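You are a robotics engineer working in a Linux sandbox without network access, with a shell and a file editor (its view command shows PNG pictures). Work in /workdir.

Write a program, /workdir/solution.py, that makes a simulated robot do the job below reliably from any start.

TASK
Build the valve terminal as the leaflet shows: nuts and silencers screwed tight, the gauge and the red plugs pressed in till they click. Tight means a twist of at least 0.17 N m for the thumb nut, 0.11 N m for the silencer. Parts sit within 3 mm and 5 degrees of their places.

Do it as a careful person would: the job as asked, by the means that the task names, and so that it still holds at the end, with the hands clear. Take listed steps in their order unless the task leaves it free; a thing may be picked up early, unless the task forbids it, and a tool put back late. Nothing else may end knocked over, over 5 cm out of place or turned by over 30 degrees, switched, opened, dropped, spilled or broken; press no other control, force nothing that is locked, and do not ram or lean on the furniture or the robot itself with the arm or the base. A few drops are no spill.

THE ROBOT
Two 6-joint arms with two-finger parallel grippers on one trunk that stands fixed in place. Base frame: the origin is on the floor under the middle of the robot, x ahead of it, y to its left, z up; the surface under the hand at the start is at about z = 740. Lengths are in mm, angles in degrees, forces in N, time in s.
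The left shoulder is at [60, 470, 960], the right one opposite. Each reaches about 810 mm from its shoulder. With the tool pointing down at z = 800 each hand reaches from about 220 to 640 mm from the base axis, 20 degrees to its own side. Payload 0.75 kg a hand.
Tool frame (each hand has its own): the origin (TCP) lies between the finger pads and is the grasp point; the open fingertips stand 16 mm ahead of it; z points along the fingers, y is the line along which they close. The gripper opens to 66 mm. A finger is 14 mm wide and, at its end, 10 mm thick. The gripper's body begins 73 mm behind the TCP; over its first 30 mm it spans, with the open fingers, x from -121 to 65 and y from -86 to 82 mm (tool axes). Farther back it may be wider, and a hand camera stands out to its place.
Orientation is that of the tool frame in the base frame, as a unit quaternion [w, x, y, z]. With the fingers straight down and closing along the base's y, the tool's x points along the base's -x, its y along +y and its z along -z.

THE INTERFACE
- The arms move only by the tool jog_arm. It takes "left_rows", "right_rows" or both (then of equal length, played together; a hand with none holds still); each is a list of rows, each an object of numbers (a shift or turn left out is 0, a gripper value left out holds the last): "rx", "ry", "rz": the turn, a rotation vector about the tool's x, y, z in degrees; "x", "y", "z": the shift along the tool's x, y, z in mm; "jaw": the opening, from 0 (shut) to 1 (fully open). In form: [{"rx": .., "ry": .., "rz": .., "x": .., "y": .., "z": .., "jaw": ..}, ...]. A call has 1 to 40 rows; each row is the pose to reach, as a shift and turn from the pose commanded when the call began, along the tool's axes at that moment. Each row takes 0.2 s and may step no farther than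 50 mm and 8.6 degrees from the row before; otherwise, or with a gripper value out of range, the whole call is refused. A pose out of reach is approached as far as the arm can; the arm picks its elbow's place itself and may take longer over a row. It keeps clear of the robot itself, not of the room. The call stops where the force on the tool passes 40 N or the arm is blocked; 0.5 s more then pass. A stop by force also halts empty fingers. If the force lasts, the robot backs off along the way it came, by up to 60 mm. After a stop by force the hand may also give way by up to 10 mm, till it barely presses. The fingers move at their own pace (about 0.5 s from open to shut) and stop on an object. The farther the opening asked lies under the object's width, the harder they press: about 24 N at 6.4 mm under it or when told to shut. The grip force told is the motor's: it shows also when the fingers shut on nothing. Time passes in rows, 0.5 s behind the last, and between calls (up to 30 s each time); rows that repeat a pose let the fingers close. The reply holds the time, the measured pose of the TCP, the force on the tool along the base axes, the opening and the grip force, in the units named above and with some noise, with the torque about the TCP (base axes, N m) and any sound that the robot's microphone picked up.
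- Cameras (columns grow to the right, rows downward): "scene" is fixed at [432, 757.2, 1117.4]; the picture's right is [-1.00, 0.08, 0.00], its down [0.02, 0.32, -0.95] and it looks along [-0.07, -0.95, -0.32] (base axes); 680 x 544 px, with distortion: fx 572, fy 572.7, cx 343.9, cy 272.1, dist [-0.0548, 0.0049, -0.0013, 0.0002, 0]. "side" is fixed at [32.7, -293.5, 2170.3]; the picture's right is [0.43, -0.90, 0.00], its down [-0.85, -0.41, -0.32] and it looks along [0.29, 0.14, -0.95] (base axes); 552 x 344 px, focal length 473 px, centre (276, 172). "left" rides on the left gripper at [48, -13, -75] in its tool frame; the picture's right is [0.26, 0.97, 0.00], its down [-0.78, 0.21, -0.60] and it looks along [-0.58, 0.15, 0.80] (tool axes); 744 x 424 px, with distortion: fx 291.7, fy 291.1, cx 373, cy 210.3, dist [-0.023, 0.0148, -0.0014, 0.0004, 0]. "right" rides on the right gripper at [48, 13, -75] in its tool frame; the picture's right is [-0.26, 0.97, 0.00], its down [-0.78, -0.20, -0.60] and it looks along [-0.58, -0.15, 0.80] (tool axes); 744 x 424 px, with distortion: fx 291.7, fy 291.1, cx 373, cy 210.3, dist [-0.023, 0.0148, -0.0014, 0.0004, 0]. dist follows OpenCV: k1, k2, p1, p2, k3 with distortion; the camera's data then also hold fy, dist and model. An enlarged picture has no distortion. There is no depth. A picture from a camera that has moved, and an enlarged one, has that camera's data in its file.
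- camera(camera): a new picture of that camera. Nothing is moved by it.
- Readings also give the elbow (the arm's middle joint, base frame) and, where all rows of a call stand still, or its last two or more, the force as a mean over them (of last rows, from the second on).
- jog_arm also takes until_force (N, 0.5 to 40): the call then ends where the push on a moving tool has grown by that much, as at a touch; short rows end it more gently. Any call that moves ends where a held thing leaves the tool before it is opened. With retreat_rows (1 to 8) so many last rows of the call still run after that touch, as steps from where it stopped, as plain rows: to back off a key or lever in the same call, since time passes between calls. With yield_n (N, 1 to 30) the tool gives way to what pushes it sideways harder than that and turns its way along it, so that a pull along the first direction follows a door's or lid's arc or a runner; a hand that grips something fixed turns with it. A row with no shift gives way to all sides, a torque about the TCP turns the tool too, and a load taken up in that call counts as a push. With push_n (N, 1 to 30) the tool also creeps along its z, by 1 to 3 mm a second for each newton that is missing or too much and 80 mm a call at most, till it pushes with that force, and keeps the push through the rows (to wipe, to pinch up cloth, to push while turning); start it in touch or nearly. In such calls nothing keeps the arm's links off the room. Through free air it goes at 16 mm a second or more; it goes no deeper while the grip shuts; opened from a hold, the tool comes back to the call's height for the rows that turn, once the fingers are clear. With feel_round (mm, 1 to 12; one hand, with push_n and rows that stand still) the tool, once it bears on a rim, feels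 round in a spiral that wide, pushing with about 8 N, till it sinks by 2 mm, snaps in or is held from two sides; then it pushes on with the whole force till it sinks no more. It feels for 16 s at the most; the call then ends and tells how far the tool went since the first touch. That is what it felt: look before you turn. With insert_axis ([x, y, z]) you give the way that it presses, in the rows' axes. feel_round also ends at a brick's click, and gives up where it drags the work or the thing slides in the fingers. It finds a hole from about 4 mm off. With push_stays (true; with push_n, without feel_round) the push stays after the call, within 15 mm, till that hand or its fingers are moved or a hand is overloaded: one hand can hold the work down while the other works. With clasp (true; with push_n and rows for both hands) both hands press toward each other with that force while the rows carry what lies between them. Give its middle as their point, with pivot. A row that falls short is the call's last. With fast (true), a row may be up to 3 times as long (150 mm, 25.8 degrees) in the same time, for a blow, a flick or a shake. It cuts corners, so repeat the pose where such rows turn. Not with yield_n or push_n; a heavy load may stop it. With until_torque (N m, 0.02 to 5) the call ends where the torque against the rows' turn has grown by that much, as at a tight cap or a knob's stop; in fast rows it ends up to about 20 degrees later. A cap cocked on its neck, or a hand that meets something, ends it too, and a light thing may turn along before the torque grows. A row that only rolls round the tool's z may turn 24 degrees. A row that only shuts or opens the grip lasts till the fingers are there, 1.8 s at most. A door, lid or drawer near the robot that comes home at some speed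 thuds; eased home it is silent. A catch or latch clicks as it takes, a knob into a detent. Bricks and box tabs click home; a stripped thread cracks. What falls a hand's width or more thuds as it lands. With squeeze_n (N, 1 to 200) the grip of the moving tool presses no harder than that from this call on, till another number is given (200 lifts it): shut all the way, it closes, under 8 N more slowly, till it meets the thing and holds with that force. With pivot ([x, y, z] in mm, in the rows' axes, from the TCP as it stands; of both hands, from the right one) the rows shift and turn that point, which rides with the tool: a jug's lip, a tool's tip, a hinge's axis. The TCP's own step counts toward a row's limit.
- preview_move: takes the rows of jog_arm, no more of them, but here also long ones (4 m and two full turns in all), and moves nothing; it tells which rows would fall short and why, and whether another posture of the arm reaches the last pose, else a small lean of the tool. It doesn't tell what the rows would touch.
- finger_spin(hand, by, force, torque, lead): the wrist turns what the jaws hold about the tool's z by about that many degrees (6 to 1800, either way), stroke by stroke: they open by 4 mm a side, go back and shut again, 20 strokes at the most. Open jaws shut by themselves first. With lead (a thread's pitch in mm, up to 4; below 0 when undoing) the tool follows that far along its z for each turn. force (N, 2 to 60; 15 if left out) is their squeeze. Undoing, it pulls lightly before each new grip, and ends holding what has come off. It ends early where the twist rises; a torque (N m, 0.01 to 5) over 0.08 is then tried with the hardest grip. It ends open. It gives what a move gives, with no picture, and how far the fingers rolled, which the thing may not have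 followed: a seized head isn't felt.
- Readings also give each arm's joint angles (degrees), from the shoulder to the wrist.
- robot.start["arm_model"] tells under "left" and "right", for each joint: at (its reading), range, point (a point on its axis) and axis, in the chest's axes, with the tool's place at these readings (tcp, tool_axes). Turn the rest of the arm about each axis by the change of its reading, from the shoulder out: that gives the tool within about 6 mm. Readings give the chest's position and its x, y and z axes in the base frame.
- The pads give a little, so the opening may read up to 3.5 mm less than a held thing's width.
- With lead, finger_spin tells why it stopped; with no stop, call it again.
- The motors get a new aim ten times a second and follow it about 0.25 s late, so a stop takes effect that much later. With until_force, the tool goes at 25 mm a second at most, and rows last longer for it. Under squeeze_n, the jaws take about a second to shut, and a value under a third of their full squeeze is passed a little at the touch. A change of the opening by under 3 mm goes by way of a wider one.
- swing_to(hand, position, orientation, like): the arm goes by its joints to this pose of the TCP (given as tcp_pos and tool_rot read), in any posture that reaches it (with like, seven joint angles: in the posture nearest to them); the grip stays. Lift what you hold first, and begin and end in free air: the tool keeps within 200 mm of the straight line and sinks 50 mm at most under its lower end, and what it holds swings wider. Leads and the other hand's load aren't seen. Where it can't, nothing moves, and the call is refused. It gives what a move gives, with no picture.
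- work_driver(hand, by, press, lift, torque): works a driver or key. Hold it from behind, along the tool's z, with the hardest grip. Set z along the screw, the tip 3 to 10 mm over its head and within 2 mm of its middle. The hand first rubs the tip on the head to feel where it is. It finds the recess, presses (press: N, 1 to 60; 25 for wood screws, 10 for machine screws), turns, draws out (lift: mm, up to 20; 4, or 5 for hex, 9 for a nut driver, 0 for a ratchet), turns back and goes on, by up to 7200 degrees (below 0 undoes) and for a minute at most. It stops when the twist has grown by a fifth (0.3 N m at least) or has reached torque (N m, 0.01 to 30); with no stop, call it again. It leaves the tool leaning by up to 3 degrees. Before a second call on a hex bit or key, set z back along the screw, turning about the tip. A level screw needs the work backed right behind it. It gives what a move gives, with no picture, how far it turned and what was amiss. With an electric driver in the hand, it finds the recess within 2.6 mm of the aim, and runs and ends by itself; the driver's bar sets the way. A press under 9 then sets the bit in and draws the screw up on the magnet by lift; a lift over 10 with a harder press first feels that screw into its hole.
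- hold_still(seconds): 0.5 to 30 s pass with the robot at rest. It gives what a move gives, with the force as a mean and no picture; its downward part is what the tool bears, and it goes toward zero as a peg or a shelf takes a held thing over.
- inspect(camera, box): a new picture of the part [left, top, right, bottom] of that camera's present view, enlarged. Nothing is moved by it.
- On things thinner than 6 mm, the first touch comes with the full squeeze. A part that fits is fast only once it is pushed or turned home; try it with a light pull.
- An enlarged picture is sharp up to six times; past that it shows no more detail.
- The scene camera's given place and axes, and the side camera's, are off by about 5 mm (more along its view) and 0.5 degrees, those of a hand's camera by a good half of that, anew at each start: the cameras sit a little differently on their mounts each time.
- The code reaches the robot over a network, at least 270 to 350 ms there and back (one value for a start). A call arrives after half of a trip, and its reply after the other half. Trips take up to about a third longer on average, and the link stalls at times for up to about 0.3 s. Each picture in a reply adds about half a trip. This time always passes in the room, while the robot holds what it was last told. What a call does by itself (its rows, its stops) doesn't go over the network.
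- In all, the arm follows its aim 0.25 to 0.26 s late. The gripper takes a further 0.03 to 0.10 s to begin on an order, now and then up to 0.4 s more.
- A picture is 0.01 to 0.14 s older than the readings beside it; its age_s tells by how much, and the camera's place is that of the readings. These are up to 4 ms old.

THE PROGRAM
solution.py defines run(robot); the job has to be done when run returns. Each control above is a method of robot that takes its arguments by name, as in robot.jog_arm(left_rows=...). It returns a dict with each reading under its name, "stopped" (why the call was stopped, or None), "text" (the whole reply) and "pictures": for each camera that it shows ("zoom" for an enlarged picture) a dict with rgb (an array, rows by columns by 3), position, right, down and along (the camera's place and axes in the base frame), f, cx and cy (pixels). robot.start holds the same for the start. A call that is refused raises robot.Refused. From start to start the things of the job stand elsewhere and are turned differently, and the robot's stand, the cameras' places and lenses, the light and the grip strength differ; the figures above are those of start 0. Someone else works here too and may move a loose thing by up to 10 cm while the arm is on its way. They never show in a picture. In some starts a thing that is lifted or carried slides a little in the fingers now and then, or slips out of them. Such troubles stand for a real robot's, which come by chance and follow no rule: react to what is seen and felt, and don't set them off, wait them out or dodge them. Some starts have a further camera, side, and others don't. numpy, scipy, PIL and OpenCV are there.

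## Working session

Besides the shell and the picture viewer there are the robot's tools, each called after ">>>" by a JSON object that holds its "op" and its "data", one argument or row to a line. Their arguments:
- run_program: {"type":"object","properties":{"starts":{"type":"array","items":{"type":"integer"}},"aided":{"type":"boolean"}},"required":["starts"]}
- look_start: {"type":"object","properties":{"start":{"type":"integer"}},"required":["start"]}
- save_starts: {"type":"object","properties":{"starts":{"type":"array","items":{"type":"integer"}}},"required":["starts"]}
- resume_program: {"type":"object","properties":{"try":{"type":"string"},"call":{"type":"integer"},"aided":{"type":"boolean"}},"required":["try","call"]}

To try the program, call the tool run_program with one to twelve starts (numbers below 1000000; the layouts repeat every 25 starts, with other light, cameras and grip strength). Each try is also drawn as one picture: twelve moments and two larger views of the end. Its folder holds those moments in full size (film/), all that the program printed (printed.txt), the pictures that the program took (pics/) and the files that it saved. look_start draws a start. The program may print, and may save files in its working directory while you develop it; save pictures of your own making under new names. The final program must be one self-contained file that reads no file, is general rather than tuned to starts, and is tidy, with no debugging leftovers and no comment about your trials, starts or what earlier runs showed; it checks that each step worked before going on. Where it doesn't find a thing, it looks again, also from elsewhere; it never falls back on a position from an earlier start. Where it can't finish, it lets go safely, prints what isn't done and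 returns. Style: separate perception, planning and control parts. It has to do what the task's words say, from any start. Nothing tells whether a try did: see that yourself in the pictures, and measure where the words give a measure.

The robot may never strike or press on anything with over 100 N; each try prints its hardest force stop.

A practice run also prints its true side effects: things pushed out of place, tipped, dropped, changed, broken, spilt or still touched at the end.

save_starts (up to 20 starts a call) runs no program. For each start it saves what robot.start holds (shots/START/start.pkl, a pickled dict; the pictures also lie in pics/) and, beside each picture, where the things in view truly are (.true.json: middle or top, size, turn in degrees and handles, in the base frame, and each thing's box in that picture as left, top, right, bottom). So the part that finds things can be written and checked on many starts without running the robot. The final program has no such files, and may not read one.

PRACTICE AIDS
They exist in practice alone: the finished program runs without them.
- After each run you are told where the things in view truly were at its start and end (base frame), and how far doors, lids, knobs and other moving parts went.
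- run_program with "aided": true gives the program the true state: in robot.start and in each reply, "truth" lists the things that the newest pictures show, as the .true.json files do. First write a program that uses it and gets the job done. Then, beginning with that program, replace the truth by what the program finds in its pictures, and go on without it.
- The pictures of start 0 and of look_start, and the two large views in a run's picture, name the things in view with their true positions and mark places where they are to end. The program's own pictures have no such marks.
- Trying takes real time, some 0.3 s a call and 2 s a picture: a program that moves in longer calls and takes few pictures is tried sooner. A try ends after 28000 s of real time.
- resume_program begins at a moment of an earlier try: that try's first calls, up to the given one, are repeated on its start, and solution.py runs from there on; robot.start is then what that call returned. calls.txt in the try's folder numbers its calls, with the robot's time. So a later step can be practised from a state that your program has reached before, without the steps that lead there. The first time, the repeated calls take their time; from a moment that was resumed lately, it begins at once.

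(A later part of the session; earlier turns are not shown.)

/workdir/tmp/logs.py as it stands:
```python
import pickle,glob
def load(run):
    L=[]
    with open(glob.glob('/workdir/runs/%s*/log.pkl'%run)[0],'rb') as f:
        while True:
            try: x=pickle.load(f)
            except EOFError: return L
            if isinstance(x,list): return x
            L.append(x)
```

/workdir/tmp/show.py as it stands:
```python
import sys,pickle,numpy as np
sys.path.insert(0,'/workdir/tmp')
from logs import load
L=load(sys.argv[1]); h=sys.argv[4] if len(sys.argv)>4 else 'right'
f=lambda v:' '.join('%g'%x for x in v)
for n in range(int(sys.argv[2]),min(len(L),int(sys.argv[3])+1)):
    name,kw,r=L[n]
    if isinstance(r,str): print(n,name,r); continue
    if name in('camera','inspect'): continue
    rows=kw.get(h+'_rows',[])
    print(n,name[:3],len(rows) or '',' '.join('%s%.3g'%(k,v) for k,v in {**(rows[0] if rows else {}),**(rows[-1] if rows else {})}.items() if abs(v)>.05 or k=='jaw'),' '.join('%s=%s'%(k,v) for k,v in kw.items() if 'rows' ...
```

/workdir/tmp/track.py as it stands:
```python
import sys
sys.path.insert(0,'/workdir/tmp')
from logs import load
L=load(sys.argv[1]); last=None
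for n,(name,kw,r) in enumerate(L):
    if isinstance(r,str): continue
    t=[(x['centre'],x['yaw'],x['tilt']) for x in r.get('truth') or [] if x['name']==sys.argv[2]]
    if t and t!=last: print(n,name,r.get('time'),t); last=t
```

```bash
cd /workdir && ./nt 027_start87 600 745 "steer|arrive|TEXT|match|fit manifold" | cut -c1-200
```

```text
[606 1124] lowered [-1.11 0.58 0.56 0.6 0.33 -0.67]
[607 1125] gripped 15.1 16 [-0.04 -1.25 0.55 0.58 0.36 -0.67]
[611 1130] fit clamp bar 0.98 266 [0.89 0.43 -0.93 -0.88 -0.43 -0.76]
[611 1130] truth held left clamp bar [6.86 -1.67 -1.99] yaw -0.37 tilt 0.56 0 [353.0, 182.0, 807.0] 61.0
[611 1130] held [-0.77 -0.72 -0.93 0.43 0.88 -0.76]
[614 1137] fit clamp bar 0.99 297 [-0.09 0.05 0.37 0.23 -0.21 0.15]
[614 1137] truth held left clamp bar [6.33 -3.42 -1.15] yaw -0.84 tilt 0.42 1 [340.0, 115.0, 807.0] -119.0
[614 1137] held [0.02 0.16 0.36 0.21 -0.22 0.15]
[621 1148] set down -1.06
[630 1169] fit clamp bar 1.0 728 [-1.07 4.97 0.73 0.17 -0.1 0.36]
[630 1169] truth loose right clamp bar [8.25 -0.23 -0.84] yaw -0.22 tilt 0.52 0 [340.0, 115.0, 745.0] -119.0
[630 1169] seen clamp bar [-1.07 4.97 0.73 0.17 -0.1 0.36] -1.08
[630 1169] pick right 5.47 [-0. -6.28 21.35 -114.93 114.93 22.86] 16 32.0 [345.07 109.38 761.57] [0.19 0.33 -0.92]
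[637 1180] lowered [0.36 3.17 1.79 0.33 -0.44 0.17]
[643 1186] lowered [0.23 1.68 1.87 -0.01 -0.38 0.35]
[644 1187] gripped 15.3 16 [2.18 -0.6 1.13 -0.18 0.18 0.45]
[647 1192] TROUBLE the clamp bar over the studs the right arm did not get where it should (stopped in row 1 (right hand): the held thing left the tool; the commanded pose is now the measured one)
[671 1250] leaflet [807.56 -27.96 739.49] -4.3 0.81
[671 1250] stock [('clamp bar', 334.0, 84.0, 745.0), ('gauge', 494.0, -322.0, 757.0), ('silencer', 519.0, -167.0, 762.0), ('silencer', 601.0, -364.0, 762.0), ('red plug', 616.0, -520.0, 753.0), ('red 
[675 1266] fit clamp bar 0.75 813 [-0.17 -0.73 -0.79 0.08 0.38 -0.5]
[675 1266] truth loose right clamp bar [-9.19 -27.24 -1.28] yaw 179.75 tilt 0.39 0 [344.0, 112.0, 745.0] -121.0
[675 1266] seen clamp bar [-0.17 -0.73 -0.79 0.08 0.38 -0.5] -1.49
[675 1266] pick right 3.39 [-0. 4.24 22.04 119.27 119.27 -15.7] 16 32.0 [332.53 81.21 762.24] [0.14 0.22 -0.97]
[682 1278] lowered [0.89 3.44 1.11 0.52 -0.28 0.08]
[688 1284] lowered [-0.17 0.78 0.45 -0.49 0.08 0.26]
[689 1285] gripped 15.2 16 [0.68 -0.54 0.29 -0.11 -0.46 0.3]
[693 1289] fit clamp bar 0.83 540 [-0.72 0.01 -0.42 0.43 0.56 0.55]
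[693 1289] truth held right clamp bar [-8.61 -28.4 -1.13] yaw -179.94 tilt 0.71 0 [345.0, 111.0, 804.0] -121.0
[693 1289] held [0.04 0.56 -0.42 -0.4 -0.43 0.68]
[697 1296] fit clamp bar 0.85 658 [-0.2 0.03 -0.35 -0. 0.76 -0.04]
[697 1296] truth held right clamp bar [6.49 -32.86 -2.62] yaw 179.59 tilt 0.92 1 [412.0, -57.0, 860.0] -90.0
[697 1296] held [-0.12 -0.1 -0.34 -0.74 0.01 0.17]
[708 1310] set 18.77 [0.56 -0.43 -18.77 -0.65 -0.16 0.05]
[710 1312] set on 8.07 [-0.9 0.18 -8.07 -0.63 0.01 0.09]
[713 1315] set on 7.76 [-2.29 -1.04 -7.76 -1.36 -0.19 0.]
[718 1320] fit clamp bar 0.86 711 [0.1 -0.02 1.04 -6.86 0.55 -0.69]
[718 1320] truth held right clamp bar [5.53 -33.87 -5.7] yaw -179.97 tilt 7.11 7 [415.0, -57.0, 866.0] -91.0
[718 1320] held [-2.31 -0.34 1.25 -0.61 6.88 -0.39]
[731 1336] set 19.78 [-0.09 -0.11 -19.78 -0.77 -0.4 -0.31]
[733 1338] set on 8.3 [-1.25 -0.38 -8.3 -0.91 -0.43 0.19]
[736 1341] set on 8.29 [-1.98 -0.74 -8.29 -1.72 -0.22 -0.01]
[741 1346] fit clamp bar 0.88 888 [0.05 0.01 1.04 -6.55 0.05 -0.13]
[741 1346] truth held right clamp bar [7.02 -33.99 -4.28] yaw 179.64 tilt 6.46 7 [413.0, -56.0, 863.0] -90.0
[741 1346] held [-2.22 -0.1 1.25 -0.04 6.55 0.08]
```

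```bash
cd /workdir && cat src/30*.py
```

```text
# ======================================================================================
# Perception: pictures, and fitting a shape's edges to them
# ======================================================================================

COLOUR_AXES = np.array([[1 / 3, 1 / 3, 1 / 3], [0.8, -0.8, 0], [-0.4, -0.4, 0.8]], np.float32)


class Picture:
    """A picture without distortion. `frame` is the camera's pose: x right, y down, z along."""

    def __init__(self, data):
        self.f, self.centre = float(data["f"]), np.array([data["cx"], data["cy"]], float)
        rgb = np.ascontiguousarray(data["rgb"][..., :3])
        if data.get("dist") is not None:
            lens = np.array([[self.f, 0, data["cx"] - 0.5], [0, data["fy"], data["cy"] - 0.5], [0, 0, 1]])
            plain = np.array([[self.f, 0, data["cx"] - 0.5], [0, self.f, data["cy"] - 0.5], [0, 0, 1]])
            maps = cv2.initUndistortRectifyMap(lens, np.array(data["dist"]), None, plain, rgb.shape[1::-1], cv2.CV_32F)
            rgb = cv2.remap(rgb, *maps, cv2.INTER_CUBIC, borderMode=cv2.BORDER_REPLICATE)
        self.centre -= 0.5
        self.rgb = rgb
        self.size = np.array(rgb.shape[1::-1])
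        axes = np.column_stack([data["right"], data["down"], data["along"]])
        self.frame = pose(data["position"], Rotation.from_matrix(axes).as_matrix())
        self._blurred = {}

    def mat_colour(self):
        """The colour in which the mat shows, or None when little of it does."""
        colours = self.rgb[::4, ::4].reshape(-1, 3).astype(float)
        red, green, blue = colours.T
        mat = colours[(green > 1.1 * red) & (green < 1.65 * red) & (green > 0.97 * blue) & (green > 60)]
        return np.median(mat, axis=0) if len(mat) > 0.04 * len(colours) else None

    def balance(self, mat_colour):
        """Takes out the camera's brightness and colour cast."""
        rgb = self.rgb * (np.array(MAT) / mat_colour)
        glare = self.rgb.max(2) > 250
        rgb[glare] = rgb[glare].max(1, keepdims=True)
        self.rgb = np.clip(rgb.round(), 0, 255).astype(np.uint8)

    def project(self, points):
        """Pixels of points given in the camera's frame."""
        return points[..., :2] / np.maximum(points[..., 2:], 1e-3) * self.f + self.centre

    def rays(self, pixels):
        flat = (pixels - self.centre) / self.f
        return np.concatenate([flat, np.ones_like(flat[..., :1])], -1)

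    def shows(self, pixels, margin=0.0):
        return np.all((pixels >= margin) & (pixels <= self.size - 1 - margin), axis=-1)

    def colours_at(self, pixels, blur):
        """Brightness and two colour differences at a two-dimensional array of pixels."""
        if blur not in self._blurred:
            self._blurred[blur] = cv2.GaussianBlur(self.rgb.astype(np.float32) @ COLOUR_AXES.T, (0, 0), blur)
        pixels = pixels.astype(np.float32)
        return cv2.remap(self._blurred[blur], pixels, None, cv2.INTER_LINEAR, borderMode=cv2.BORDER_REPLICATE)


@dataclass
class Hits:
    depth: np.ndarray
    body: np.ndarray
    solid: np.ndarray
    normal: np.ndarray
    colour: np.ndarray


def cast_rays(bodies, rays):
    """What rays from the camera meet first; the bodies' frames are given in the camera's frame."""
    count = len(rays)
    hits = Hits(np.full(count, np.inf), np.full(count, -1), np.full(count, -1), np.zeros((count, 3)),
                np.zeros((count, 3)))
    for index, body in enumerate(bodies):
        rotation = body.frame[:3, :3]
        depth, solid, normal = body.shape.cast(-body.frame[:3, 3] @ rotation, rays @ rotation)
        nearer = depth < hits.depth
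        hits.depth[nearer], hits.body[nearer], hits.solid[nearer] = depth[nearer], index, solid[nearer]
        hits.normal[nearer] = normal[nearer] @ rotation.T
        hits.colour[nearer] = body.shape.colours[solid[nearer]]
    return hits


def expected_colours(hits, up):
    """The colours that hits should show, and by how much the light may change their brightness."""
    level = np.clip(hits.normal @ up, 0, 1)
    colours = hits.colour @ COLOUR_AXES.T * (0.62 + 0.38 * level)[:, None]
    return colours, colours[:, 0] * (0.3 - 0.18 * level) + 4


@dataclass
class EdgeSamples:
    """Points on a shape's visible edges, with the change of colour that is expected across each."""
    edge: np.ndarray
    share: np.ndarray
    points: np.ndarray
    pixels: np.ndarray
    normals: np.ndarray
    contrast: np.ndarray

    def pick(self, chosen):
        return EdgeSamples(*(values[chosen] for values in vars(self).values()))


def sample_edges(picture, body, others, up, step, guard):
    """Samples the body's edges, leaving out what is hidden or lies within `guard` pixels of a nearer thing."""
    shape = body.shape
    edges = shape.facing_edges(inverse(body.frame)[:3, 3])
    ends = apply(body.frame, shape.edge_ends[edges])
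    lengths = np.linalg.norm(ends[:, 1] - ends[:, 0], axis=1) * picture.f / np.maximum(ends[..., 2].mean(1), 40)
    along = np.r_[0, np.cumsum(lengths)]
    marks = np.arange(step / 2, along[-1], step)
    which = np.searchsorted(along, marks) - 1
    share = (marks - along[which]) / lengths[which]
    direction = ends[which, 1] - ends[which, 0]
    seen = ends[which, 0] + share[:, None] * direction
    pixels = picture.project(seen)
    tangent = picture.project(seen + 0.1 * unit(direction)) - pixels
    normals = unit(tangent[:, ::-1] * [1, -1])
    samples = EdgeSamples(edges[which], share, apply(inverse(body.frame), seen), pixels, normals, seen)
    samples = samples.pick((seen[:, 2] > 15) & picture.shows(pixels, 4))
    if len(samples.edge) > 1500:
        samples = samples.pick(np.linspace(0, len(samples.edge) - 1, 1500).astype(int))
    count, depth = len(samples.edge), samples.contrast[:, 2]
    offsets = np.array([-1.0, 1.0, 0.0, -guard, guard])[:, None, None]
    hits = cast_rays([body] + others, picture.rays((samples.pixels + offsets * samples.normals).reshape(-1, 2)))
    colours, doubt = expected_colours(hits, up)
    colours, doubt = colours.reshape(5, count, 3), doubt.reshape(5, count)
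    owner, solid, near = hits.body.reshape(5, count), hits.solid.reshape(5, count), hits.depth.reshape(5, count)
    normal = hits.normal.reshape(5, count, 3)
    visible = (near[2] > depth - 0.4) & ((owner[:2] == 0) & (solid[:2] == shape.edge_owner[samples.edge])).any(0)
    visible &= ~((owner[3:] > 0) & (near[3:] < depth - 2 - 3 * guard * depth / picture.f)).any(0)
    alike = np.all(hits.colour[:count] == hits.colour[count:2 * count], axis=1)
    visible &= ~alike | (np.sum(normal[0] * normal[1], 1) < 0.5)
    contrast = colours[1] - colours[0]
    contrast[:, 0] = np.sign(contrast[:, 0]) * np.maximum(np.abs(contrast[:, 0]) - 0.8 * (doubt[0] + doubt[1]), 0)
    contrast[alike | (owner[:2] < 0).any(0)] = 0
    samples.contrast = contrast
    return samples.pick(visible)


def edge_response(picture, samples, pixels, pitch):
    """How strongly the picture shows each sample's edge at pixels (samples x places x 2), from 0 to 1."""
    across = samples.normals[:, None] * pitch
    change = picture.colours_at(pixels + across, 0.8 * pitch) - picture.colours_at(pixels - across, 0.8 * pitch)
    known = np.linalg.norm(samples.contrast, axis=1) > 10
    signed = np.einsum("npk,nk->np", change, unit(samples.contrast))
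    strength = np.where(known[:, None], np.maximum(signed, 0), 0.6 * np.linalg.norm(change, axis=2))
    return strength / (strength + 12)


def find_edges(picture, samples, pitch, reach):
    """The three best edges across each sample: their offsets in pixels and their strengths."""
    offsets = np.arange(-reach - 1, reach + 2) * pitch
    response = edge_response(picture, samples, samples.pixels[:, None] + offsets[:, None] * samples.normals[:, None],
                             pitch)
    before, here, after = response[:, :-2], response[:, 1:-1], response[:, 2:]
    peaks = np.where((here > before) & (here >= after) & (here > 0.17), here, 0)
    places = offsets[1:-1] + pitch * 0.5 * (before - after) / np.minimum(before - 2 * here + after, -1e-6)
    best = np.argsort(-peaks, axis=1)[:, :3]
    strengths = np.take_along_axis(peaks, best, 1)
    return np.where(strengths > 0, np.take_along_axis(places, best, 1), 1e3), strengths


def edges_shown(picture, samples, frame):
    """For each sample with a clear contrast: whether the picture shows it there when the shape has that pose."""
    samples = samples.pick(np.linalg.norm(samples.contrast, axis=1) > 10)
    if not len(samples.edge):
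        return np.zeros(0, bool)
    seen = apply(frame, samples.points)
    across = samples.normals * (1 + 0.4 * picture.f / seen[:, 2:])
    colours = picture.colours_at(picture.project(seen) + np.array([-across, across]), 0.8)
    change = np.sum((colours[1] - colours[0]) * unit(samples.contrast), axis=1)
    return change > 4 + 0.08 * np.linalg.norm(samples.contrast, axis=1)


def best_shift(picture, samples, pitch, reach):
    """The shift of all samples within the picture at which they meet the most edges."""
    samples = samples.pick(np.linspace(0, len(samples.edge) - 1, min(len(samples.edge), 250)).astype(int))
    line = np.arange(-int(reach / pitch), int(reach / pitch) + 1) * pitch
    shifts = np.stack(np.meshgrid(line, line), -1).reshape(-1, 2)
    scores = edge_response(picture, samples, samples.pixels[:, None] + shifts, pitch).mean(0)
    return shifts[np.argmax(scores * (1 - 0.15 * np.sum(shifts ** 2, 1) / reach ** 2))]


def pixel_jacobian(picture, frame, points, normals):
    """How far points move along their normals in the picture for a twist in the body's frame."""
    seen = apply(frame, points)
    pull = np.c_[normals, -np.sum(normals * seen[:, :2], 1) / seen[:, 2]] * (picture.f / seen[:, 2:])
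    pull = pull @ frame[:3, :3]
    return np.c_[pull, np.radians(np.cross(points, pull))]


@dataclass
class Fit:
    """A shape's pose in the camera's frame; `information` is what the pictures alone tell of its twist."""
    frame: np.ndarray
    information: np.ndarray
    support: float
    samples: int


def fit_shape(pictures, shape, guess, prior, others, up, slack):
    """Fits the shape to pictures taken from one place.

    `guess` is its pose in the camera's frame, `prior` the covariance of a twist about that pose, `others`
    are the bodies round it, and `slack` (mm) is how far to the side it is looked for."""
    frame, weight_of_prior = guess, np.linalg.inv(prior)
    distance = max(apply(guess, shape.middle)[2], 60)
    sharpest = max(picture.f for picture in pictures)
    coarse = np.clip(slack * sharpest / distance / 6, 1, max(1, min(shape.radius, 25) * sharpest / distance / 12))
    pitches = [2 ** level for level in range(int(round(np.log2(coarse))), -1, -1)]
    samples = sample_edges(pictures[0], Body(shape, frame), others, up, 3, 2)
    if len(samples.edge) > 10 and slack * pictures[0].f / distance > 4:
        pitch = max(1, int(pitches[0] * pictures[0].f / sharpest))
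        shift = best_shift(pictures[0], samples, pitch, min(slack * pictures[0].f / distance, 25 * pitch))
        frame = moved(frame, np.r_[shift, 0] * np.median(apply(frame, samples.points)[:, 2]) / pictures[0].f)
    for pitch, reach in [(pitches[0], 6)] + [(pitch, 4) for pitch in pitches] + [(1, 3)]:
        found = []
        for picture in pictures:
            own = max(1, int(round(pitch * picture.f / sharpest)))
            samples = sample_edges(picture, Body(shape, frame), others, up, 3, 2 + own * reach / 2)
            if len(samples.edge):
                found.append((picture, samples, own, *find_edges(picture, samples, own, reach)))
        if not found:
            return Fit(guess, np.zeros((6, 6)), 0.0, 0)
        for tolerance in reach * np.array([0.6, 0.45, 0.35, 0.3]):
            information, pull = np.zeros((6, 6)), np.zeros(6)
            for picture, samples, own, offsets, strengths in found:
                now = np.sum((picture.project(apply(frame, samples.points)) - samples.pixels) * samples.normals, 1)
                misses = offsets - now[:, None]
                scale = np.maximum(tolerance * own, 0.12 * picture.f / distance)
                weights = strengths / (1 + (misses / scale) ** 2) ** 2
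                chosen = weights.argmax(1)[:, None]
                miss, weight = np.take_along_axis(misses, chosen, 1)[:, 0], np.take_along_axis(weights, chosen, 1)[:, 0]
                noise = 0.5 * own + 0.1 * picture.f / distance
                weight = weight * min(1.0, 60 / len(miss)) / noise ** 2
                jacobian = pixel_jacobian(picture, frame, samples.points, samples.normals)
                information += jacobian.T @ (jacobian * weight[:, None])
                pull += jacobian.T @ (miss * weight)
            away = pose_twist(inverse(guess) @ frame)
            frame = frame @ twist_pose(np.linalg.solve(information + weight_of_prior, pull - weight_of_prior @ away))
    shown = np.concatenate([edges_shown(picture, samples, frame) for picture, samples, *_ in found])
    return Fit(frame, information, shown.sum() / max(len(shown), 1), len(shown))


def dial_turn(picture, frame):
    """How far a fitted gauge must be turned about its axis to match the green arc on its dial."""
    ring = circle(ARC_RADIUS, DIAL_HEIGHT, corners=180)
    green = -picture.colours_at(picture.project(apply(frame, ring))[None], 1)[0, :, 1]
    return heading(np.clip((green - np.median(green)) / np.ptp(green) - 0.25, 0, 0.25) @ ring) - ARC_ANGLE
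```

```bash
cd /workdir && cat src/35*.py; ./nt 027_start87 648 672 | grep -i "bar" | cut -c1-200
```

```text
# ======================================================================================
# Perception: finding loose things in wide pictures
# ======================================================================================

PALETTE = np.array([MAT, ALUMINIUM, GREY, DARK, BLACK, WHITE, BLUE, GREEN, ORANGE, RED, BRASS, OLIVE, BRONZE], float)
SHADES = np.array([(0.62, 1.45), (0.25, 1.3), (0.28, 1.3), (0.25, 1.7), (0.2, 2.0), (0.4, 1.2)] + 7 * [(0.33, 1.3)])
WORST_MISFIT = 90
UNKNOWN = -1


def palette_indices(colours):
    return np.linalg.norm(np.asarray(colours, float)[..., None, :] - PALETTE, axis=-1).argmin(-1)


def colour_misfits(rgb):
    """How badly each colour of the palette explains each pixel, in any shade that the light may give it."""
    rgb = cv2.GaussianBlur(rgb.astype(np.float32), (0, 0), 0.6)
    power = np.sum(rgb ** 2, 2)
    misfits = []
    for colour, shades in zip(PALETTE.astype(np.float32), SHADES.astype(np.float32)):
        along, strength = rgb @ colour, colour @ colour
        shade = np.clip(along / strength, *shades)
        doubt = 3 + 0.017 * np.sqrt(power) + 0.17 * shade * max(0, np.linalg.norm(colour - colour.mean()) - 20)
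        misfits.append(np.clip(10 * (power - 2 * shade * along + shade ** 2 * strength) / doubt ** 2, 0, WORST_MISFIT))
    return np.array(misfits).astype(np.uint8)


class View:
    """A wide picture, with what each pixel should show of the things that are known so far."""

    def __init__(self, picture, camera):
        self.picture, self.camera, self.eye = picture, camera, camera[:3, 3]
        self.misfits = colour_misfits(picture.rgb)
        self.depth = np.full(picture.rgb.shape[:2], np.inf, np.float32)
        self.expected = np.full(picture.rgb.shape[:2], UNKNOWN, np.int8)
        self._background = None

    def add(self, body, colours_known=True):
        seen = Body(body.shape, inverse(self.camera) @ body.frame)
        corners, size = apply(seen.frame, body.shape.corners), self.picture.size
        outline = self.picture.project(corners) if corners[:, 2].min() > 1 else np.array([0 * size, size])
        (left, top), (right, bottom) = (np.clip([outline.min(0), outline.max(0) + 2], 0, size) // 2).astype(int)
        if right <= left or bottom <= top or corners[:, 2].max() < 1:
            return
        hits = cast_rays([seen], self.picture.rays(2 * grid(range(top, bottom), range(left, right))[:, ::-1] + 0.5))
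        colours = palette_indices(body.shape.colours)[hits.solid] if colours_known else np.full(len(hits.solid), UNKNOWN)
        depth, colours = (values.reshape(bottom - top, -1).repeat(2, 0).repeat(2, 1) for values in (hits.depth, colours))
        window = np.s_[2 * top:2 * bottom, 2 * left:2 * right]
        nearer = depth < self.depth[window]
        self.depth[window][nearer], self.expected[window][nearer] = depth[nearer], colours[nearer]
        self._background = None

    @property
    def background(self):
        """How badly the known things explain each pixel; below zero where nothing can be told."""
        if self._background is None:
            self._background = np.full(self.expected.shape, WORST_MISFIT, np.int16)
            for index in np.unique(self.expected):
                reach = 11 if index == UNKNOWN else 5
                near = cv2.dilate((self.expected == index).astype(np.uint8), np.ones((reach, reach), np.uint8)) > 0
                self._background[near] = np.minimum(self._background[near],
                                                    -1 if index == UNKNOWN else self.misfits[index][near])
            self._background[[0, -1]] = self._background[:, [0, -1]] = -1
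        return self._background

    def _look_up(self, points, shifts):
        """The pixel of each point at each shift, as a flat index, and whether it shows."""
        rotation, picture = self.camera[:3, :3], self.picture
        x, y, z = (((points - self.eye) @ rotation).T[:, None].astype(np.float32)
                   + (shifts @ rotation).T[..., None].astype(np.float32))
        scale = np.float32(picture.f) / np.maximum(z, 1)
        u, v = (np.clip(values * scale + np.float32(centre + 0.5), 0, size - 1).astype(np.int32)
                for values, centre, size in zip((x, y), picture.centre, picture.size))
        pixel = v * picture.size[0] + u
        return pixel, (z < self.depth.take(pixel) + 6) & (self.background.take(pixel) >= 0)

    def shows(self, points):
        return self._look_up(points, np.zeros((1, 3)))[1][0]

    def evidence(self, points, colours, shifts):
        """For each shift: how much better points of these colours would explain the picture, and how many show."""
        pixel, shown = self._look_up(points, shifts)
        gain = self.background.take(pixel) - self.misfits.take(pixel + colours * self.depth.size)
        return np.sum(gain * shown, -1) / WORST_MISFIT, shown.sum(-1)

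    def blobs(self, shape):
        """Directions from the eye toward the patches in this shape's colour that nothing known explains."""
        mask = self.misfits[palette_indices(shape.colours[0])] < 0.35 * WORST_MISFIT
        mask &= self.background > 0.6 * WORST_MISFIT
        _, _, stats, middles = cv2.connectedComponentsWithStats(mask.astype(np.uint8))
        u, v = middles[1:].round().astype(int).T
        area = stats[1:, 4] * (np.minimum(self.depth[v, u], 600) / self.picture.f) ** 2
        chosen = (area > 45) & (area < 2500 + 8 * shape.radius ** 2) & (stats[1:, 4] > 14)
        return self.picture.rays(middles[1:][chosen]) @ self.camera[:3, :3].T


@functools.cache
def surface_points(shape, direction, step):
    """Points of the shape that show along a direction, `step` mm apart across it, and their colours."""
    along = unit(np.array(direction))
    across = turn_between(Z, along)[:, :2].T
    reach = 1.1 * np.abs((shape.corners - shape.middle) @ across.T).max(0)
    rays = 400 * along + grid(span(reach[0], step), span(reach[1], step)) @ across
    eye = shape.middle - 400 * along
    depth, solid, _ = shape.cast(eye, rays)
    hit = solid >= 0
    return eye + rays[hit] * depth[hit, None], palette_indices(shape.colours)[solid[hit]]


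@dataclass
class Match:
    """A pose of a thing; `score` is the area (mm²) of the pictures that it explains, `quality` the share."""
    frame: np.ndarray
    score: float
    quality: float


def best_match(views, shape, frames, shifts, step):
    """The best of these poses of the shape, each tried at all of the level shifts."""
    best = Match(frames[0], -np.inf, 0.0)
    for frame in frames:
        gain, shown, whole = np.zeros(len(shifts)), np.zeros(len(shifts)), 1
        for view in views:
            direction = np.round(5 * unit(shape.middle - (view.eye - frame[:3, 3]) @ frame[:3, :3]))
            points, colours = surface_points(shape, tuple(direction), step)
            more = view.evidence(apply(frame, points), colours, shifts)
            gain, shown, whole = gain + more[0], shown + more[1], max(whole, len(points))
        index = gain.argmax()
        if gain[index] * step ** 2 > best.score:
            best = Match(moved(frame, shifts[index]), gain[index] * step ** 2, gain[index] / max(shown[index], whole))
    return best


def refined(views, shape, match, yaws, reach, step):
    """The best pose near a match."""
    middle = apply(match.frame, shape.middle)
    frames = [pose(middle) @ yawed(yaw) @ moved(match.frame, -middle) for yaw in yaws]
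    return best_match(views, shape, frames, grid(span(reach, reach / 3), span(reach, reach / 3), [0]), step)


def clearest(views, point, count):
    """The views that show the most round this point, from the nearest."""
    around = point + grid(span(16, 8), span(16, 8), [0])
    merits = np.array([view.shows(around).mean() ** 2 / np.linalg.norm(point - view.eye) for view in views])
    return [views[index] for index in np.argsort(-merits)[:count] if merits[index] > 0]


def match_at_blob(views, kind, eye, ray, level):
    """The pose at rest on that level in which a part of this kind best explains a patch of its colour."""
    shape, matches = kind.shape, []
    views = clearest(views, eye + ray * (level + 15 - eye[2]) / ray[2], 3)
    turn_step, step = (6, 3.0) if kind is BAR else (20, max(1.8, shape.radius / 11))
    for rest in kind.rests():
        upright = kind.is_round and abs(rest[2, 2]) > 0.9
        frames = [yawed(yaw) @ rest for yaw in ([0] if upright else range(0, 180 if kind is BAR else 360, turn_step))]
        keys = [apply(frame, shape.centres[0]) for frame in frames]
        frames = [moved(frame, eye + ray * (level + key[2] - eye[2]) / ray[2] - key) for frame, key in zip(frames, keys)]
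        match = best_match(views, shape, frames, grid(span(8, 4), span(8, 4), [0]), step)
        for scale in (1.0, 0.5):
            if kind is BAR:
                match = best_match(views, shape, [match.frame], np.outer(span(90, 5), match.frame[:3, 1]), step)
            match = refined(views, shape, match, [0] if upright else scale * span(turn_step / 2, turn_step / 4),
                            5 * scale, step)
        matches.append(match)
        if match.quality > (0.72 if kind.is_round else 0.5):
            break
    return max(matches, key=lambda match: match.score * (1.2 if match is matches[0] else 1))


def find_parts(views, kind, count, levels_under):
    """Poses of at most `count` parts of this kind, which then count as known in the views.

    `levels_under(eye, ray)` gives the heights of the faces on which a thing seen that way may rest."""
    blobs = [(view.eye, ray) for view in views for ray in view.blobs(kind.shape) if ray[2] < -0.1]
    blobs.sort(key=lambda blob: unit(blob[1])[2])
    matches, tried = [], []
    for eye, ray in blobs:
        if sum(match.quality > 0.55 for match in matches) >= 2 * count:
            break
        if any(np.linalg.norm(np.cross(unit(ray), point - eye)) < reach for point, reach in tried):
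            continue
        for level in levels_under(eye, ray):
            match = match_at_blob(views, kind, eye, ray, level)
            tried.append((eye + ray * (level + 15 - eye[2]) / ray[2], 8))
            if match.quality > 0.3:
                matches.append(match)
            if match.quality > 0.5:
                tried.append((apply(match.frame, kind.shape.centres[0]), kind.shape.radii[0] * 0.8))
    found = []
    while matches and len(found) < count:
        match = matches.pop(int(np.argmax([match.score * match.quality for match in matches])))
        middle = apply(match.frame, kind.shape.middle)
        again = best_match(clearest(views, middle, 5), kind.shape, [match.frame], np.zeros((1, 3)), 2.0)
        note('match', kind.name, middle, match.frame[2, :3], heading(match.frame[:, 0]), match.score, match.quality, again.quality)
        if again.quality > 0.3:
            found.append(match.frame)
            for view in views:
                view.add(Body(kind.shape, match.frame))
    return found


def find_leaflet(views, station):
    """The leaflet's pose; it stands somewhere behind the manifold and faces the robot."""
    behind = station @ pose((370, -60, -MANIFOLD_HEIGHT))
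    match = best_match(views, LEAFLET, [behind @ yawed(yaw) for yaw in span(36, 9)],
                       grid(span(140, 20), span(300, 30), [0]), 25)
    for scale in (1.0, 0.5, 0.2):
        match = refined(views, LEAFLET, match, scale * span(6, 2), 24 * scale, 12)
    note('leaflet', match.frame[:3, 3], heading(match.frame[:, 0]), match.quality)
    return match.frame if match.quality > 0.15 else None
[671 1250] stock [('clamp bar', 334.0, 84.0, 745.0), ('gauge', 494.0, -322.0, 757.0), ('silencer', 519.0, -167.0, 762.0), ('silencer', 601.0, -364.0, 762.0), ('red plug', 616.0, -520.0, 753.0), ('red 
```

```bash
cd /workdir && grep "^\[671" runs/027_start87/notes.txt | grep bar | cut -c1-200; cat tmp/pics.py; ./py tmp/pics.py tmp/o.png 027_start87:674,675,692,696; cat tmp/snap.py tmp/replay.py
```

```text
[671 1250] match clamp bar [334.32  84.2  744.52] [0. 0. 1.] 149.25 3824.5 0.62 0.52
[671 1250] stock [('clamp bar', 334.0, 84.0, 745.0), ('gauge', 494.0, -322.0, 757.0), ('silencer', 519.0, -167.0, 762.0), ('silencer', 601.0, -364.0, 762.0), ('red plug', 616.0, -520.0, 753.0), ('red 
import sys,cv2,numpy as np
sys.path.insert(0,'/workdir/tmp'); from logs import load
# pics.py OUT RUN:call,call ...
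ims=[]
for spec in sys.argv[2:]:
    run,calls=spec.split(':'); L=load(run)
    for n in map(int,calls.split(',')):
        for k,p in L[n][2]['pictures'].items():
            im=cv2.resize(cv2.imdecode(p['png'],1),(558,318),interpolation=cv2.INTER_AREA); cv2.putText(im,'%s %d'%(run,n),(4,16),0,0.5,(0,255,255),1); ims.append(im)
    del L
while len(ims)%3: ims.append(0*ims[0])
cv2.imwrite(sys.argv[1],np.vstack([np.hstack(ims[i:i+3]) for i in range(0,len(ims),3)]))
import sys,os
RUN=run=sys.argv[1]
exec(open(f'/workdir/runs/{run}/solution.py').read())
REPLAY=(sys.argv[1],10**9)
NAMES={id(MANIFOLD):'manifold',id(BENCH):'bench',id(LEAFLET):'leaflet',**{id(k.shape):k.name for k in KINDS}}
LAST={}
_fp=Eye._fit_part
def fp(self,kind,guess,doubts,axes,others,slack):
    r=_fp(self,kind,guess,doubts,axes,others,slack)
    LAST.update(guess=guess,doubts=doubts,axes=axes,slack=slack,others=[(NAMES[id(b.shape)],b.frame) for b in others],raw=r)
    return r
Eye._fit_part=fp
_st=Eye.station
def st(self,held=()):
    r=_st(self,held); LAST['seen_station']=(CLOCK[0],r); return r
Eye.station=st
_nt=note_truth
def note_truth(tag,kind,frame,eye):
    _nt(tag,kind,frame,eye)
    d=dict(LAST,tag=tag,kind=kind.name,call=CLOCK[0],run=RUN,hand=eye.hand,camera=eye.camera,tool=eye.arm.tool,opening=eye.arm.opening,frame=frame,
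           station=eye.world.station,truth=list(TRUTH),pics=[(cv2.imencode('.png',p.rgb)[1],p.f,p.centre) for p in eye.pictures])
    pickle.dump(d,open('/workdir/tmp/snap/%s_%04d_%s_%s.pkl'%(RUN,CLOCK[0],tag,kind.name.split()[-1]),'wb'))
dev_run(None,job)
print(RUN,CLOCK)
import sys,os
run=sys.argv[1]
exec(open(f'/workdir/runs/{run}/solution.py').read())
REPLAY=(sys.argv[1],int(sys.argv[3])); DRAW=(int(sys.argv[2]),int(sys.argv[3]))
dev_run(None,job)
```

View /workdir/tmp/o.png

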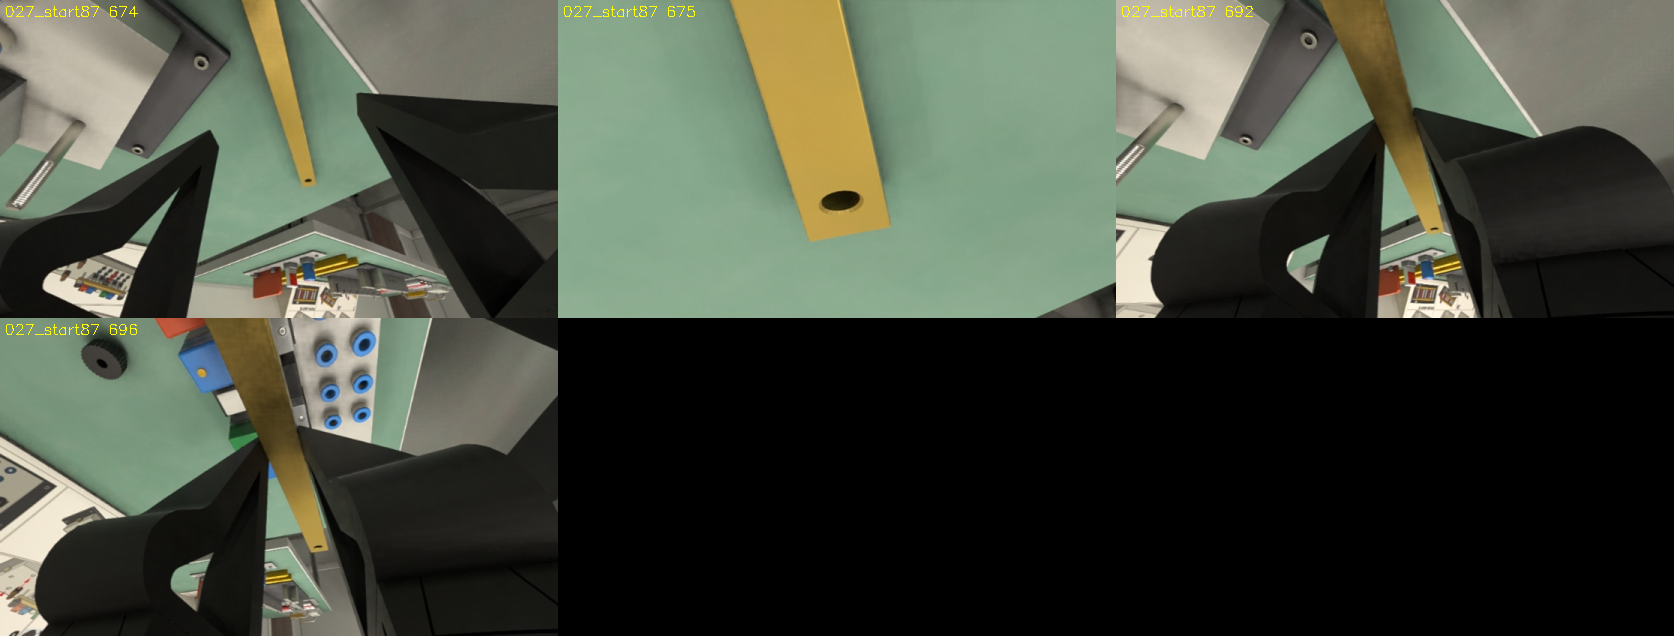

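```bash
cd /workdir && ./nt 027_start87 819 920 "steer|arrive|TEXT|match|fit manifold|stock" | cut -c1-200; ./py tmp/show.py 027_start87 868 872 right
```

```text
[820 1436] fit clamp bar 0.8 803 [0. 0. -0.2 -7.26 -0.06 -0.08]
[820 1436] truth held right clamp bar [6.23 -37.73 -6.1] yaw 179.67 tilt 7.47 8 [414.0, -53.0, 865.0] -90.0
[820 1436] held [-2.55 -0. 0.05 -0. 7.26 0.17]
[825 1444] set 15.3 [7.1 -1.38 -15.3 0.96 -1.58 -1.99]
[829 1448] set on -2.31 [1.31 -1.39 2.31 1.01 -0.66 0.1]
[837 1464] fit clamp bar 0.24 659 [0.08 0.07 0.79 -0.12 0.28 0.14]
[837 1464] fit clamp bar 0.74 508 [-8.64 2.84 -3.62 0.58 -1.15 0.46]
[837 1464] truth seat right clamp bar [8.04 -38.29 -4.59] yaw 0.03 tilt 1.36 0 [403.0, -49.0, 811.0] -90.0
[837 1464] check the clamp bar over the studs 0.0 [-8.64 2.84 -3.62 0.58 -1.15 0.46]
[840 1469] fit clamp bar 0.23 706 [0.1 0.06 0.97 0.37 0.15 0.28]
[840 1469] fit clamp bar 0.12 621 [4.34 -3.63 5.04 12.65 -6.62 5.59]
[840 1469] truth seat clamp bar unseen [([403.0, -49.0, 811.0], -90.0, 0), ([403.0, -49.0, 811.0], -90.0, 0)]
[840 1469] check the clamp bar over the studs 0.0 None
[843 1476] fit clamp bar 0.13 559 [2.11 -0.04 13.44 0.22 5.76 -0.07]
[843 1476] fit clamp bar 0.77 422 [-10.92 -0.05 9.73 -7.45 -5.95 -0.43]
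[843 1476] truth seat right clamp bar [5.56 -40.1 8.63] yaw -0.35 tilt 9.61 0 [403.0, -49.0, 811.0] -90.0
[843 1476] check the clamp bar over the studs 0.0 [-10.92 -0.05 9.73 -7.45 -5.95 -0.43]
[843 1476] TROUBLE the clamp bar over the studs the clamp bar over the studs does not sit right
[846 1481] fit blue valve 0.87 431 [-0.06 0.1 0.11 -0.57 0.21 -0.41]
[846 1481] truth seat right blue valve [6.17 -2.58 -1.16] yaw -0.81 tilt 0.74 0 [424.0, -31.0, 799.0] -90.0
[846 1481] check the blue valve on place 1 0.0 [-0.06 0.1 0.11 -0.57 0.21 -0.41]
[849 1485] fit green valve 0.88 500 [0.29 -0.12 -0.14 -0.47 0.58 1.42]
[849 1485] truth seat right green valve [5.04 -1.95 -1.28] yaw -0.04 tilt 0.74 0 [425.0, -60.0, 799.0] -89.0
[849 1485] check the green valve on place 2 0.0 [0.29 -0.12 -0.14 -0.47 0.58 1.42]
[852 1490] fit blue valve 0.86 420 [-0.05 0.09 -0.32 -0.65 0.37 0.75]
[852 1490] truth seat right blue valve [5.3 -1.88 -1.44] yaw -0.69 tilt 0.64 0 [424.0, -116.0, 799.0] -89.0
[852 1490] check the blue valve on place 4 0.0 [-0.05 0.09 -0.32 -0.65 0.37 0.75]
[855 1494] fit orange valve 0.88 509 [0.08 0.3 0.07 -0.54 0.84 0.97]
[855 1494] truth seat right orange valve [4.39 -2.68 -1.33] yaw -0.48 tilt 0.87 0 [425.0, -143.0, 799.0] -89.0
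[855 1494] check the orange valve on place 5 0.0 [0.08 0.3 0.07 -0.54 0.84 0.97]
[858 1498] fit blanking block 0.79 280 [0.54 -0.19 -1.09 -1.45 1.24 -0.36]
[858 1498] truth seat right blanking block [6.68 -1.67 -2.23] yaw -0.8 tilt 1.84 0 [424.0, -88.0, 793.0] -90.0
[858 1498] check the blanking block on place 3 0.0 [0.54 -0.19 -1.09 -1.45 1.24 -0.36]
[861 1506] fit clamp bar 0.7 565 [0.25 -3.66 -2.77 -0.17 -0.14 -0.13]
[861 1506] fit clamp bar 0.55 692 [-2.97 18.48 -0.61 6.96 16.37 1.03]
[861 1506] truth loose right clamp bar [5.83 -44.19 6.61] yaw -0.51 tilt 9.76 0 [403.0, -49.0, 811.0] -90.0
[861 1506] seen clamp bar [0.25 -3.66 -2.77 -0.17 -0.14 -0.13] 0.0
[861 1506] pick right 1.76 [-0. -0. 21.1 -127.28 127.28 0.] 16 32.0 [407.15 -91.05 833.45] [0.1 -0.13 -0.99]
[870 1518] lowered [0.57 0.91 1.69 0.61 0.29 -0.04]
[871 1520] gripped 0.0 16 [0.69 0.74 1.73 0.31 0.6 -0.06]
[872 1522] TROUBLE the clamp bar over the studs the fingers did not shut on the clamp bar as they should
[876 1525] fit clamp bar 0.6 521 [7.58 -0.2 -2.69 0.46 -0.69 5.32]
[876 1525] fit clamp bar 0.35 734 [-4.16 14.01 4.85 8.87 0.07 0.65]
[876 1525] truth loose right clamp bar [9.58 -44.86 4.79] yaw -2.11 tilt 9.83 0 [407.0, -49.0, 811.0] -83.0
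[876 1525] seen clamp bar [7.58 -0.2 -2.69 0.46 -0.69 5.32] 0.0
[876 1525] pick right 1.79 [-0. -0. 21.1 -127.28 127.28 0.] 16 32.0 [414.71 -91.85 831.63] [0.12 -0.13 -0.99]
[886 1540] lowered [0.49 0.7 1.12 0.29 0.06 -0.01]
[887 1541] gripped 0.0 16 [0.51 0.66 1.13 0.04 0.29 -0.04]
[888 1542] TROUBLE the clamp bar over the studs the fingers did not shut on the clamp bar as they should
[892 1546] fit clamp bar 0.59 573 [1.96 -0.53 -0.87 0.03 -0.25 0.26]
[892 1546] fit clamp bar 0.52 454 [1.4 -2.12 -5.85 4.93 5.93 0.97]
[892 1546] truth loose right clamp bar [10.64 -46.32 4.2] yaw -0.82 tilt 9.97 0 [408.0, -48.0, 811.0] -84.0
[892 1546] seen clamp bar [1.96 -0.53 -0.87 0.03 -0.25 0.26] 0.0
[892 1546] pick right 1.78 [-0. -0. 21.1 -127.28 127.28 0.] 16 32.0 [416.71 -92.33 831.04] [0.12 -0.12 -0.98]
[900 1558] lowered [-0.23 -0.45 0.6 0. 0.3 -0.25]
[901 1559] gripped 0.0 16 [-0.51 -0.2 0.57 0.33 0. -0.21]
[902 1561] TROUBLE the clamp bar over the studs the fingers did not shut on the clamp bar as they should
[906 1565] fit clamp bar 0.66 598 [-0.16 0.59 0.11 0.16 0.07 0.01]
[906 1565] fit clamp bar 0.64 560 [-0.05 -2.15 -4.82 4.14 0.02 0.12]
[906 1565] truth loose right clamp bar [10.44 -45.76 4.22] yaw -0.82 tilt 9.79 0 [408.0, -48.0, 811.0] -84.0
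[906 1565] seen clamp bar [-0.16 0.59 0.11 0.16 0.07 0.01] 0.0
[906 1565] pick right 1.77 [-0. -0. 21.1 -127.28 127.28 0.] 16 32.0 [416.52 -91.8 831.06] [0.12 -0.12 -0.99]
[914 1577] lowered [-0. 0.88 1.83 0.12 0.43 0.42]
[915 1578] gripped 15.0 16 [0.63 0.27 1.91 0.36 0.2 0.45]
[919 1582] fit clamp bar 0.79 931 [-0.22 0.03 -2.03 4.09 -0.65 -0.54]
[919 1582] truth held right clamp bar [9.69 -46.43 1.77] yaw -0.7 tilt 7.77 3 [408.0, -47.0, 867.0] -85.0
[919 1582] held [-1.49 -0.46 -2.01 -0.65 4.09 -0.54]
868 swi    | 402.3 -91 836.4 F -0.2 -0.2 4.8 T -0.21 0.24 -0.08 w 32.0 q5 -32.7 
869 swi    | 402.5 -91.6 834.4 F -2.5 -4.8 3.7 T -0.11 0.18 -0.05 w 32.0 q5 -32.6 
870 swi    | 402.3 -91.5 834 F -1.3 -1.5 -2.6 T -0.03 -0.1 0.01 w 32.0 q5 -32.5 
871 jog 2 jaw0  | 402 -91.7 834.7 F -7.3 -9.9 -3.2 T 0.34 -0.15 0.08 w 0.0 q5 -32.6 
872 jog 2 jaw0.485  | 401.6 -91.3 834.9 F -2.4 -2.2 0.3 T 0.06 -0.11 0 w 32.0 q5 -32.7 
```

```bash
cd /workdir && for s in 67 69 70 74 78 80 82 83 88; do echo "== $s $(tail -1 runs/027_start$s/notes.txt)"; grep "TROUBLE" runs/027_start$s/notes.txt | cut -c1-170; grep -i "force on the tool\|passed 40\|blocked" runs/027_start$s/notes.txt | cut -c1-200 | head -3; done
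```

```text
== 67 [1237 2312] CPU 260.97
== 69 [1300 2456] CPU 313.28
[566 965] TROUBLE the thumb nut on the right stud the thumb nut can't be grasped where it lies
[585 1017] TROUBLE the thumb nut on the right stud the thumb nut can't be grasped where it lies
[604 1074] TROUBLE the thumb nut on the right stud the thumb nut can't be grasped where it lies
[637 1157] TROUBLE the thumb nut on the right stud the fingers did not shut on the thumb nut as they should
== 70 [1231 2262] CPU 261.44
[592 1005] TEXT jog_arm the left tool went since the first touch: [0.2, -0.4, -0.3] | stopped in row 3 (left hand): the force on the tool passed its limit at 40 N (the readings are from after the stop
== 74 [1172 2249] CPU 250.66
[533 982] TEXT jog_arm the right tool went since the first touch: [0.0, -0.2, -1.7] | stopped in row 3 (right hand): the force on the tool passed its limit at 40 N (the readings are from after the sto
== 78 [1165 2183] CPU 268.13
[742 1432] TEXT jog_arm the right tool went since the first touch: [0.2, 0.2, -2.0] | stopped in row 3 (right hand): the force on the tool passed its limit at 40 N (the readings are from after the sto
== 80 [1092 2046] CPU 244.94
[477 830] TEXT jog_arm the right tool went since the first touch: [0.0, 0.2, -0.1] | stopped in row 3 (right hand): the force on the tool passed its limit at 40 N (the readings are from after the stop
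== 82 [1118 2026] CPU 241.52
[467 784] TEXT jog_arm the left tool went since the first touch: [0.2, -0.2, -0.1] | stopped in row 3 (left hand): the force on the tool passed its limit at 40 N (the readings are from after the stop)
== 83 [1338 2717] CPU 496.46
[58 176] TROUBLE the blue valve on place 1 the left arm did not get where it should (stopped in row 8 (left hand): the held thing left the tool; the commanded pose is now
[140 344] TROUBLE the green valve on place 2 the left arm did not get where it should (stopped in row 8 (left hand): the held thing left the tool; the commanded pose is n
[208 491] TROUBLE the blue valve on place 4 the blue valve can't be grasped where it lies
[227 542] TROUBLE the blue valve on place 4 the blue valve can't be grasped where it lies
[246 620] TROUBLE the blue valve on place 4 the blue valve can't be grasped where it lies
[265 697] TROUBLE the blue valve on place 4 the blue valve can't be grasped where it lies
[1180 2432] TROUBLE the red plug in the far port of the blanked place the red plug in the far port of the blanked place does not sit right
[1289 2634] TROUBLE the red plug in the near port of the blanked place the red plug in the near port of the blanked place does not sit right
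== 88 [1419 2655] CPU 325.75
[1188 2187] TROUBLE the red plug in the far port of the blanked place the red plug in the far port of the blanked place does not sit right
[1265 2342] TROUBLE the red plug in the near port of the blanked place the fingers did not shut on the red plug as they should
```

```bash
cd /workdir && ./nt 027_start69 555 660 "steer|arrive|TEXT|fit |match [^t]|leaflet" | cut -c1-260 | head -50; ./py tmp/track.py 027_start69 "thumb nut" | awk '$1>=540 && $1<=660' | cut -c1-150 | head -20
```

```text
[555 928] thread 7.75 [0.6 -0.63 -7.75 0.34 -0.44 -0.67]
[557 946] felt False [-0.32 0.76 -6.56 7.41 5.51 -0.18]
[559 952] first stroke 149.44 -162 162 0.06
[566 965] truth seat left thumb nut [-3.61 0.9 0.18] yaw -75.14 tilt 0.55 0 [414.0, 52.0, 831.0] -15.0
[566 965] check the thumb nut on the left stud 5.58 [-0.11 0.3 7.41 -0.18 0.53 -0.01]
[566 965] DONE the thumb nut on the left stud
[566 965] TROUBLE the thumb nut on the right stud the thumb nut can't be grasped where it lies
[585 1017] match thumb nut [537.27 -241.8 748.18] [-0. 0. -1.] 180.0 1295.5 0.82 0.82
[585 1017] stock [('gauge', 342.0, -321.0, 756.0), ('silencer', 722.0, -350.0, 762.0), ('silencer', 501.0, -162.0, 762.0), ('red plug', 567.0, -410.0, 753.0), ('red plug', 475.0, -481.0, 753.0), ('thumb nut', 537.0, -242.0, 748.0)
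[585 1017] TROUBLE the thumb nut on the right stud the thumb nut can't be grasped where it lies
[604 1074] match thumb nut [537.22 -241.95 748.18] [-0. 0. -1.] 180.0 1280.09 0.81 0.82
[604 1074] stock [('gauge', 342.0, -321.0, 756.0), ('silencer', 722.0, -351.0, 762.0), ('silencer', 502.0, -163.0, 762.0), ('red plug', 567.0, -409.0, 753.0), ('red plug', 475.0, -481.0, 753.0), ('thumb nut', 537.0, -242.0, 748.0)
[604 1074] TROUBLE the thumb nut on the right stud the thumb nut can't be grasped where it lies
[623 1129] match thumb nut [534.19 -244.09 748.18] [0. 0. 1.] 0.0 1316.52 0.8 0.82
[623 1129] stock [('gauge', 342.0, -322.0, 756.0), ('silencer', 722.0, -351.0, 762.0), ('silencer', 502.0, -163.0, 762.0), ('red plug', 568.0, -410.0, 753.0), ('red plug', 474.0, -481.0, 753.0), ('thumb nut', 534.0, -244.0, 748.0)
[626 1141] truth loose right thumb nut [-4.94 -0.19 0.97] yaw 169.26 tilt 0.07 0 [540.0, -242.0, 749.0] 102.0
[626 1141] seen thumb nut [0.85 1.9 1.79 0.03 0.06 1.26] 0.0
[626 1141] pick right 0.04 [-0. 0. 19.2 0. 180. 0.] 24.4 40.4 [535.07 -242.2 760.05] [-0. 0. -1.]
[635 1154] lowered [-0.56 0.04 -0.1 -0.38 0.39 0.43]
[636 1155] gripped 0.0 24.4 [-0.56 -0.05 -0.1 -0.37 -0.4 0.43]
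[637 1157] TROUBLE the thumb nut on the right stud the fingers did not shut on the thumb nut as they should
[658 1212] match thumb nut [569.93 -291.94 748.18] [0. 0. 1.] 0.0 1379.34 0.85 0.85
[658 1212] stock [('gauge', 342.0, -322.0, 756.0), ('silencer', 721.0, -351.0, 762.0), ('silencer', 502.0, -163.0, 762.0), ('red plug', 568.0, -409.0, 753.0), ('red plug', 474.0, -481.0, 753.0), ('thumb nut', 570.0, -292.0, 748.0)
542 jog_arm 914.1 [([540.0, -242.0, 749.0], 102.0, 0), ([415.0, 50.0, 863.0], 136.0, 1)]
545 swing_to 917.4 [([540.0, -242.0, 749.0], 102.0, 0), ([416.0, 48.0, 872.0], 135.0, 2)]
546 swing_to 918.5 [([540.0, -242.0, 749.0], 102.0, 0), ([414.0, 51.0, 859.0], 136.0, 1)]
547 swing_to 919.5 [([540.0, -242.0, 749.0], 102.0, 0), ([415.0, 51.0, 851.0], 137.0, 1)]
548 swing_to 920.6 [([540.0, -242.0, 749.0], 102.0, 0), ([415.0, 51.0, 847.0], 137.0, 1)]
549 swing_to 921.6 [([540.0, -242.0, 749.0], 102.0, 0), ([415.0, 51.0, 844.0], 137.0, 1)]
552 swing_to 924.4 [([540.0, -242.0, 749.0], 102.0, 0), ([414.0, 52.0, 835.0], 137.0, 1)]
553 swing_to 925.4 [([540.0, -242.0, 749.0], 102.0, 0), ([414.0, 52.0, 831.0], 136.0, 0)]
556 jog_arm 944.6 [([540.0, -242.0, 749.0], 102.0, 0), ([414.0, 52.0, 831.0], 134.0, 0)]
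559 jog_arm 952.5 [([540.0, -242.0, 749.0], 102.0, 0), ([414.0, 52.0, 831.0], -15.0, 0)]
628 jog_arm 1146.1 [([576.0, -290.0, 749.0], 95.0, 0), ([414.0, 52.0, 831.0], -15.0, 0)]
```

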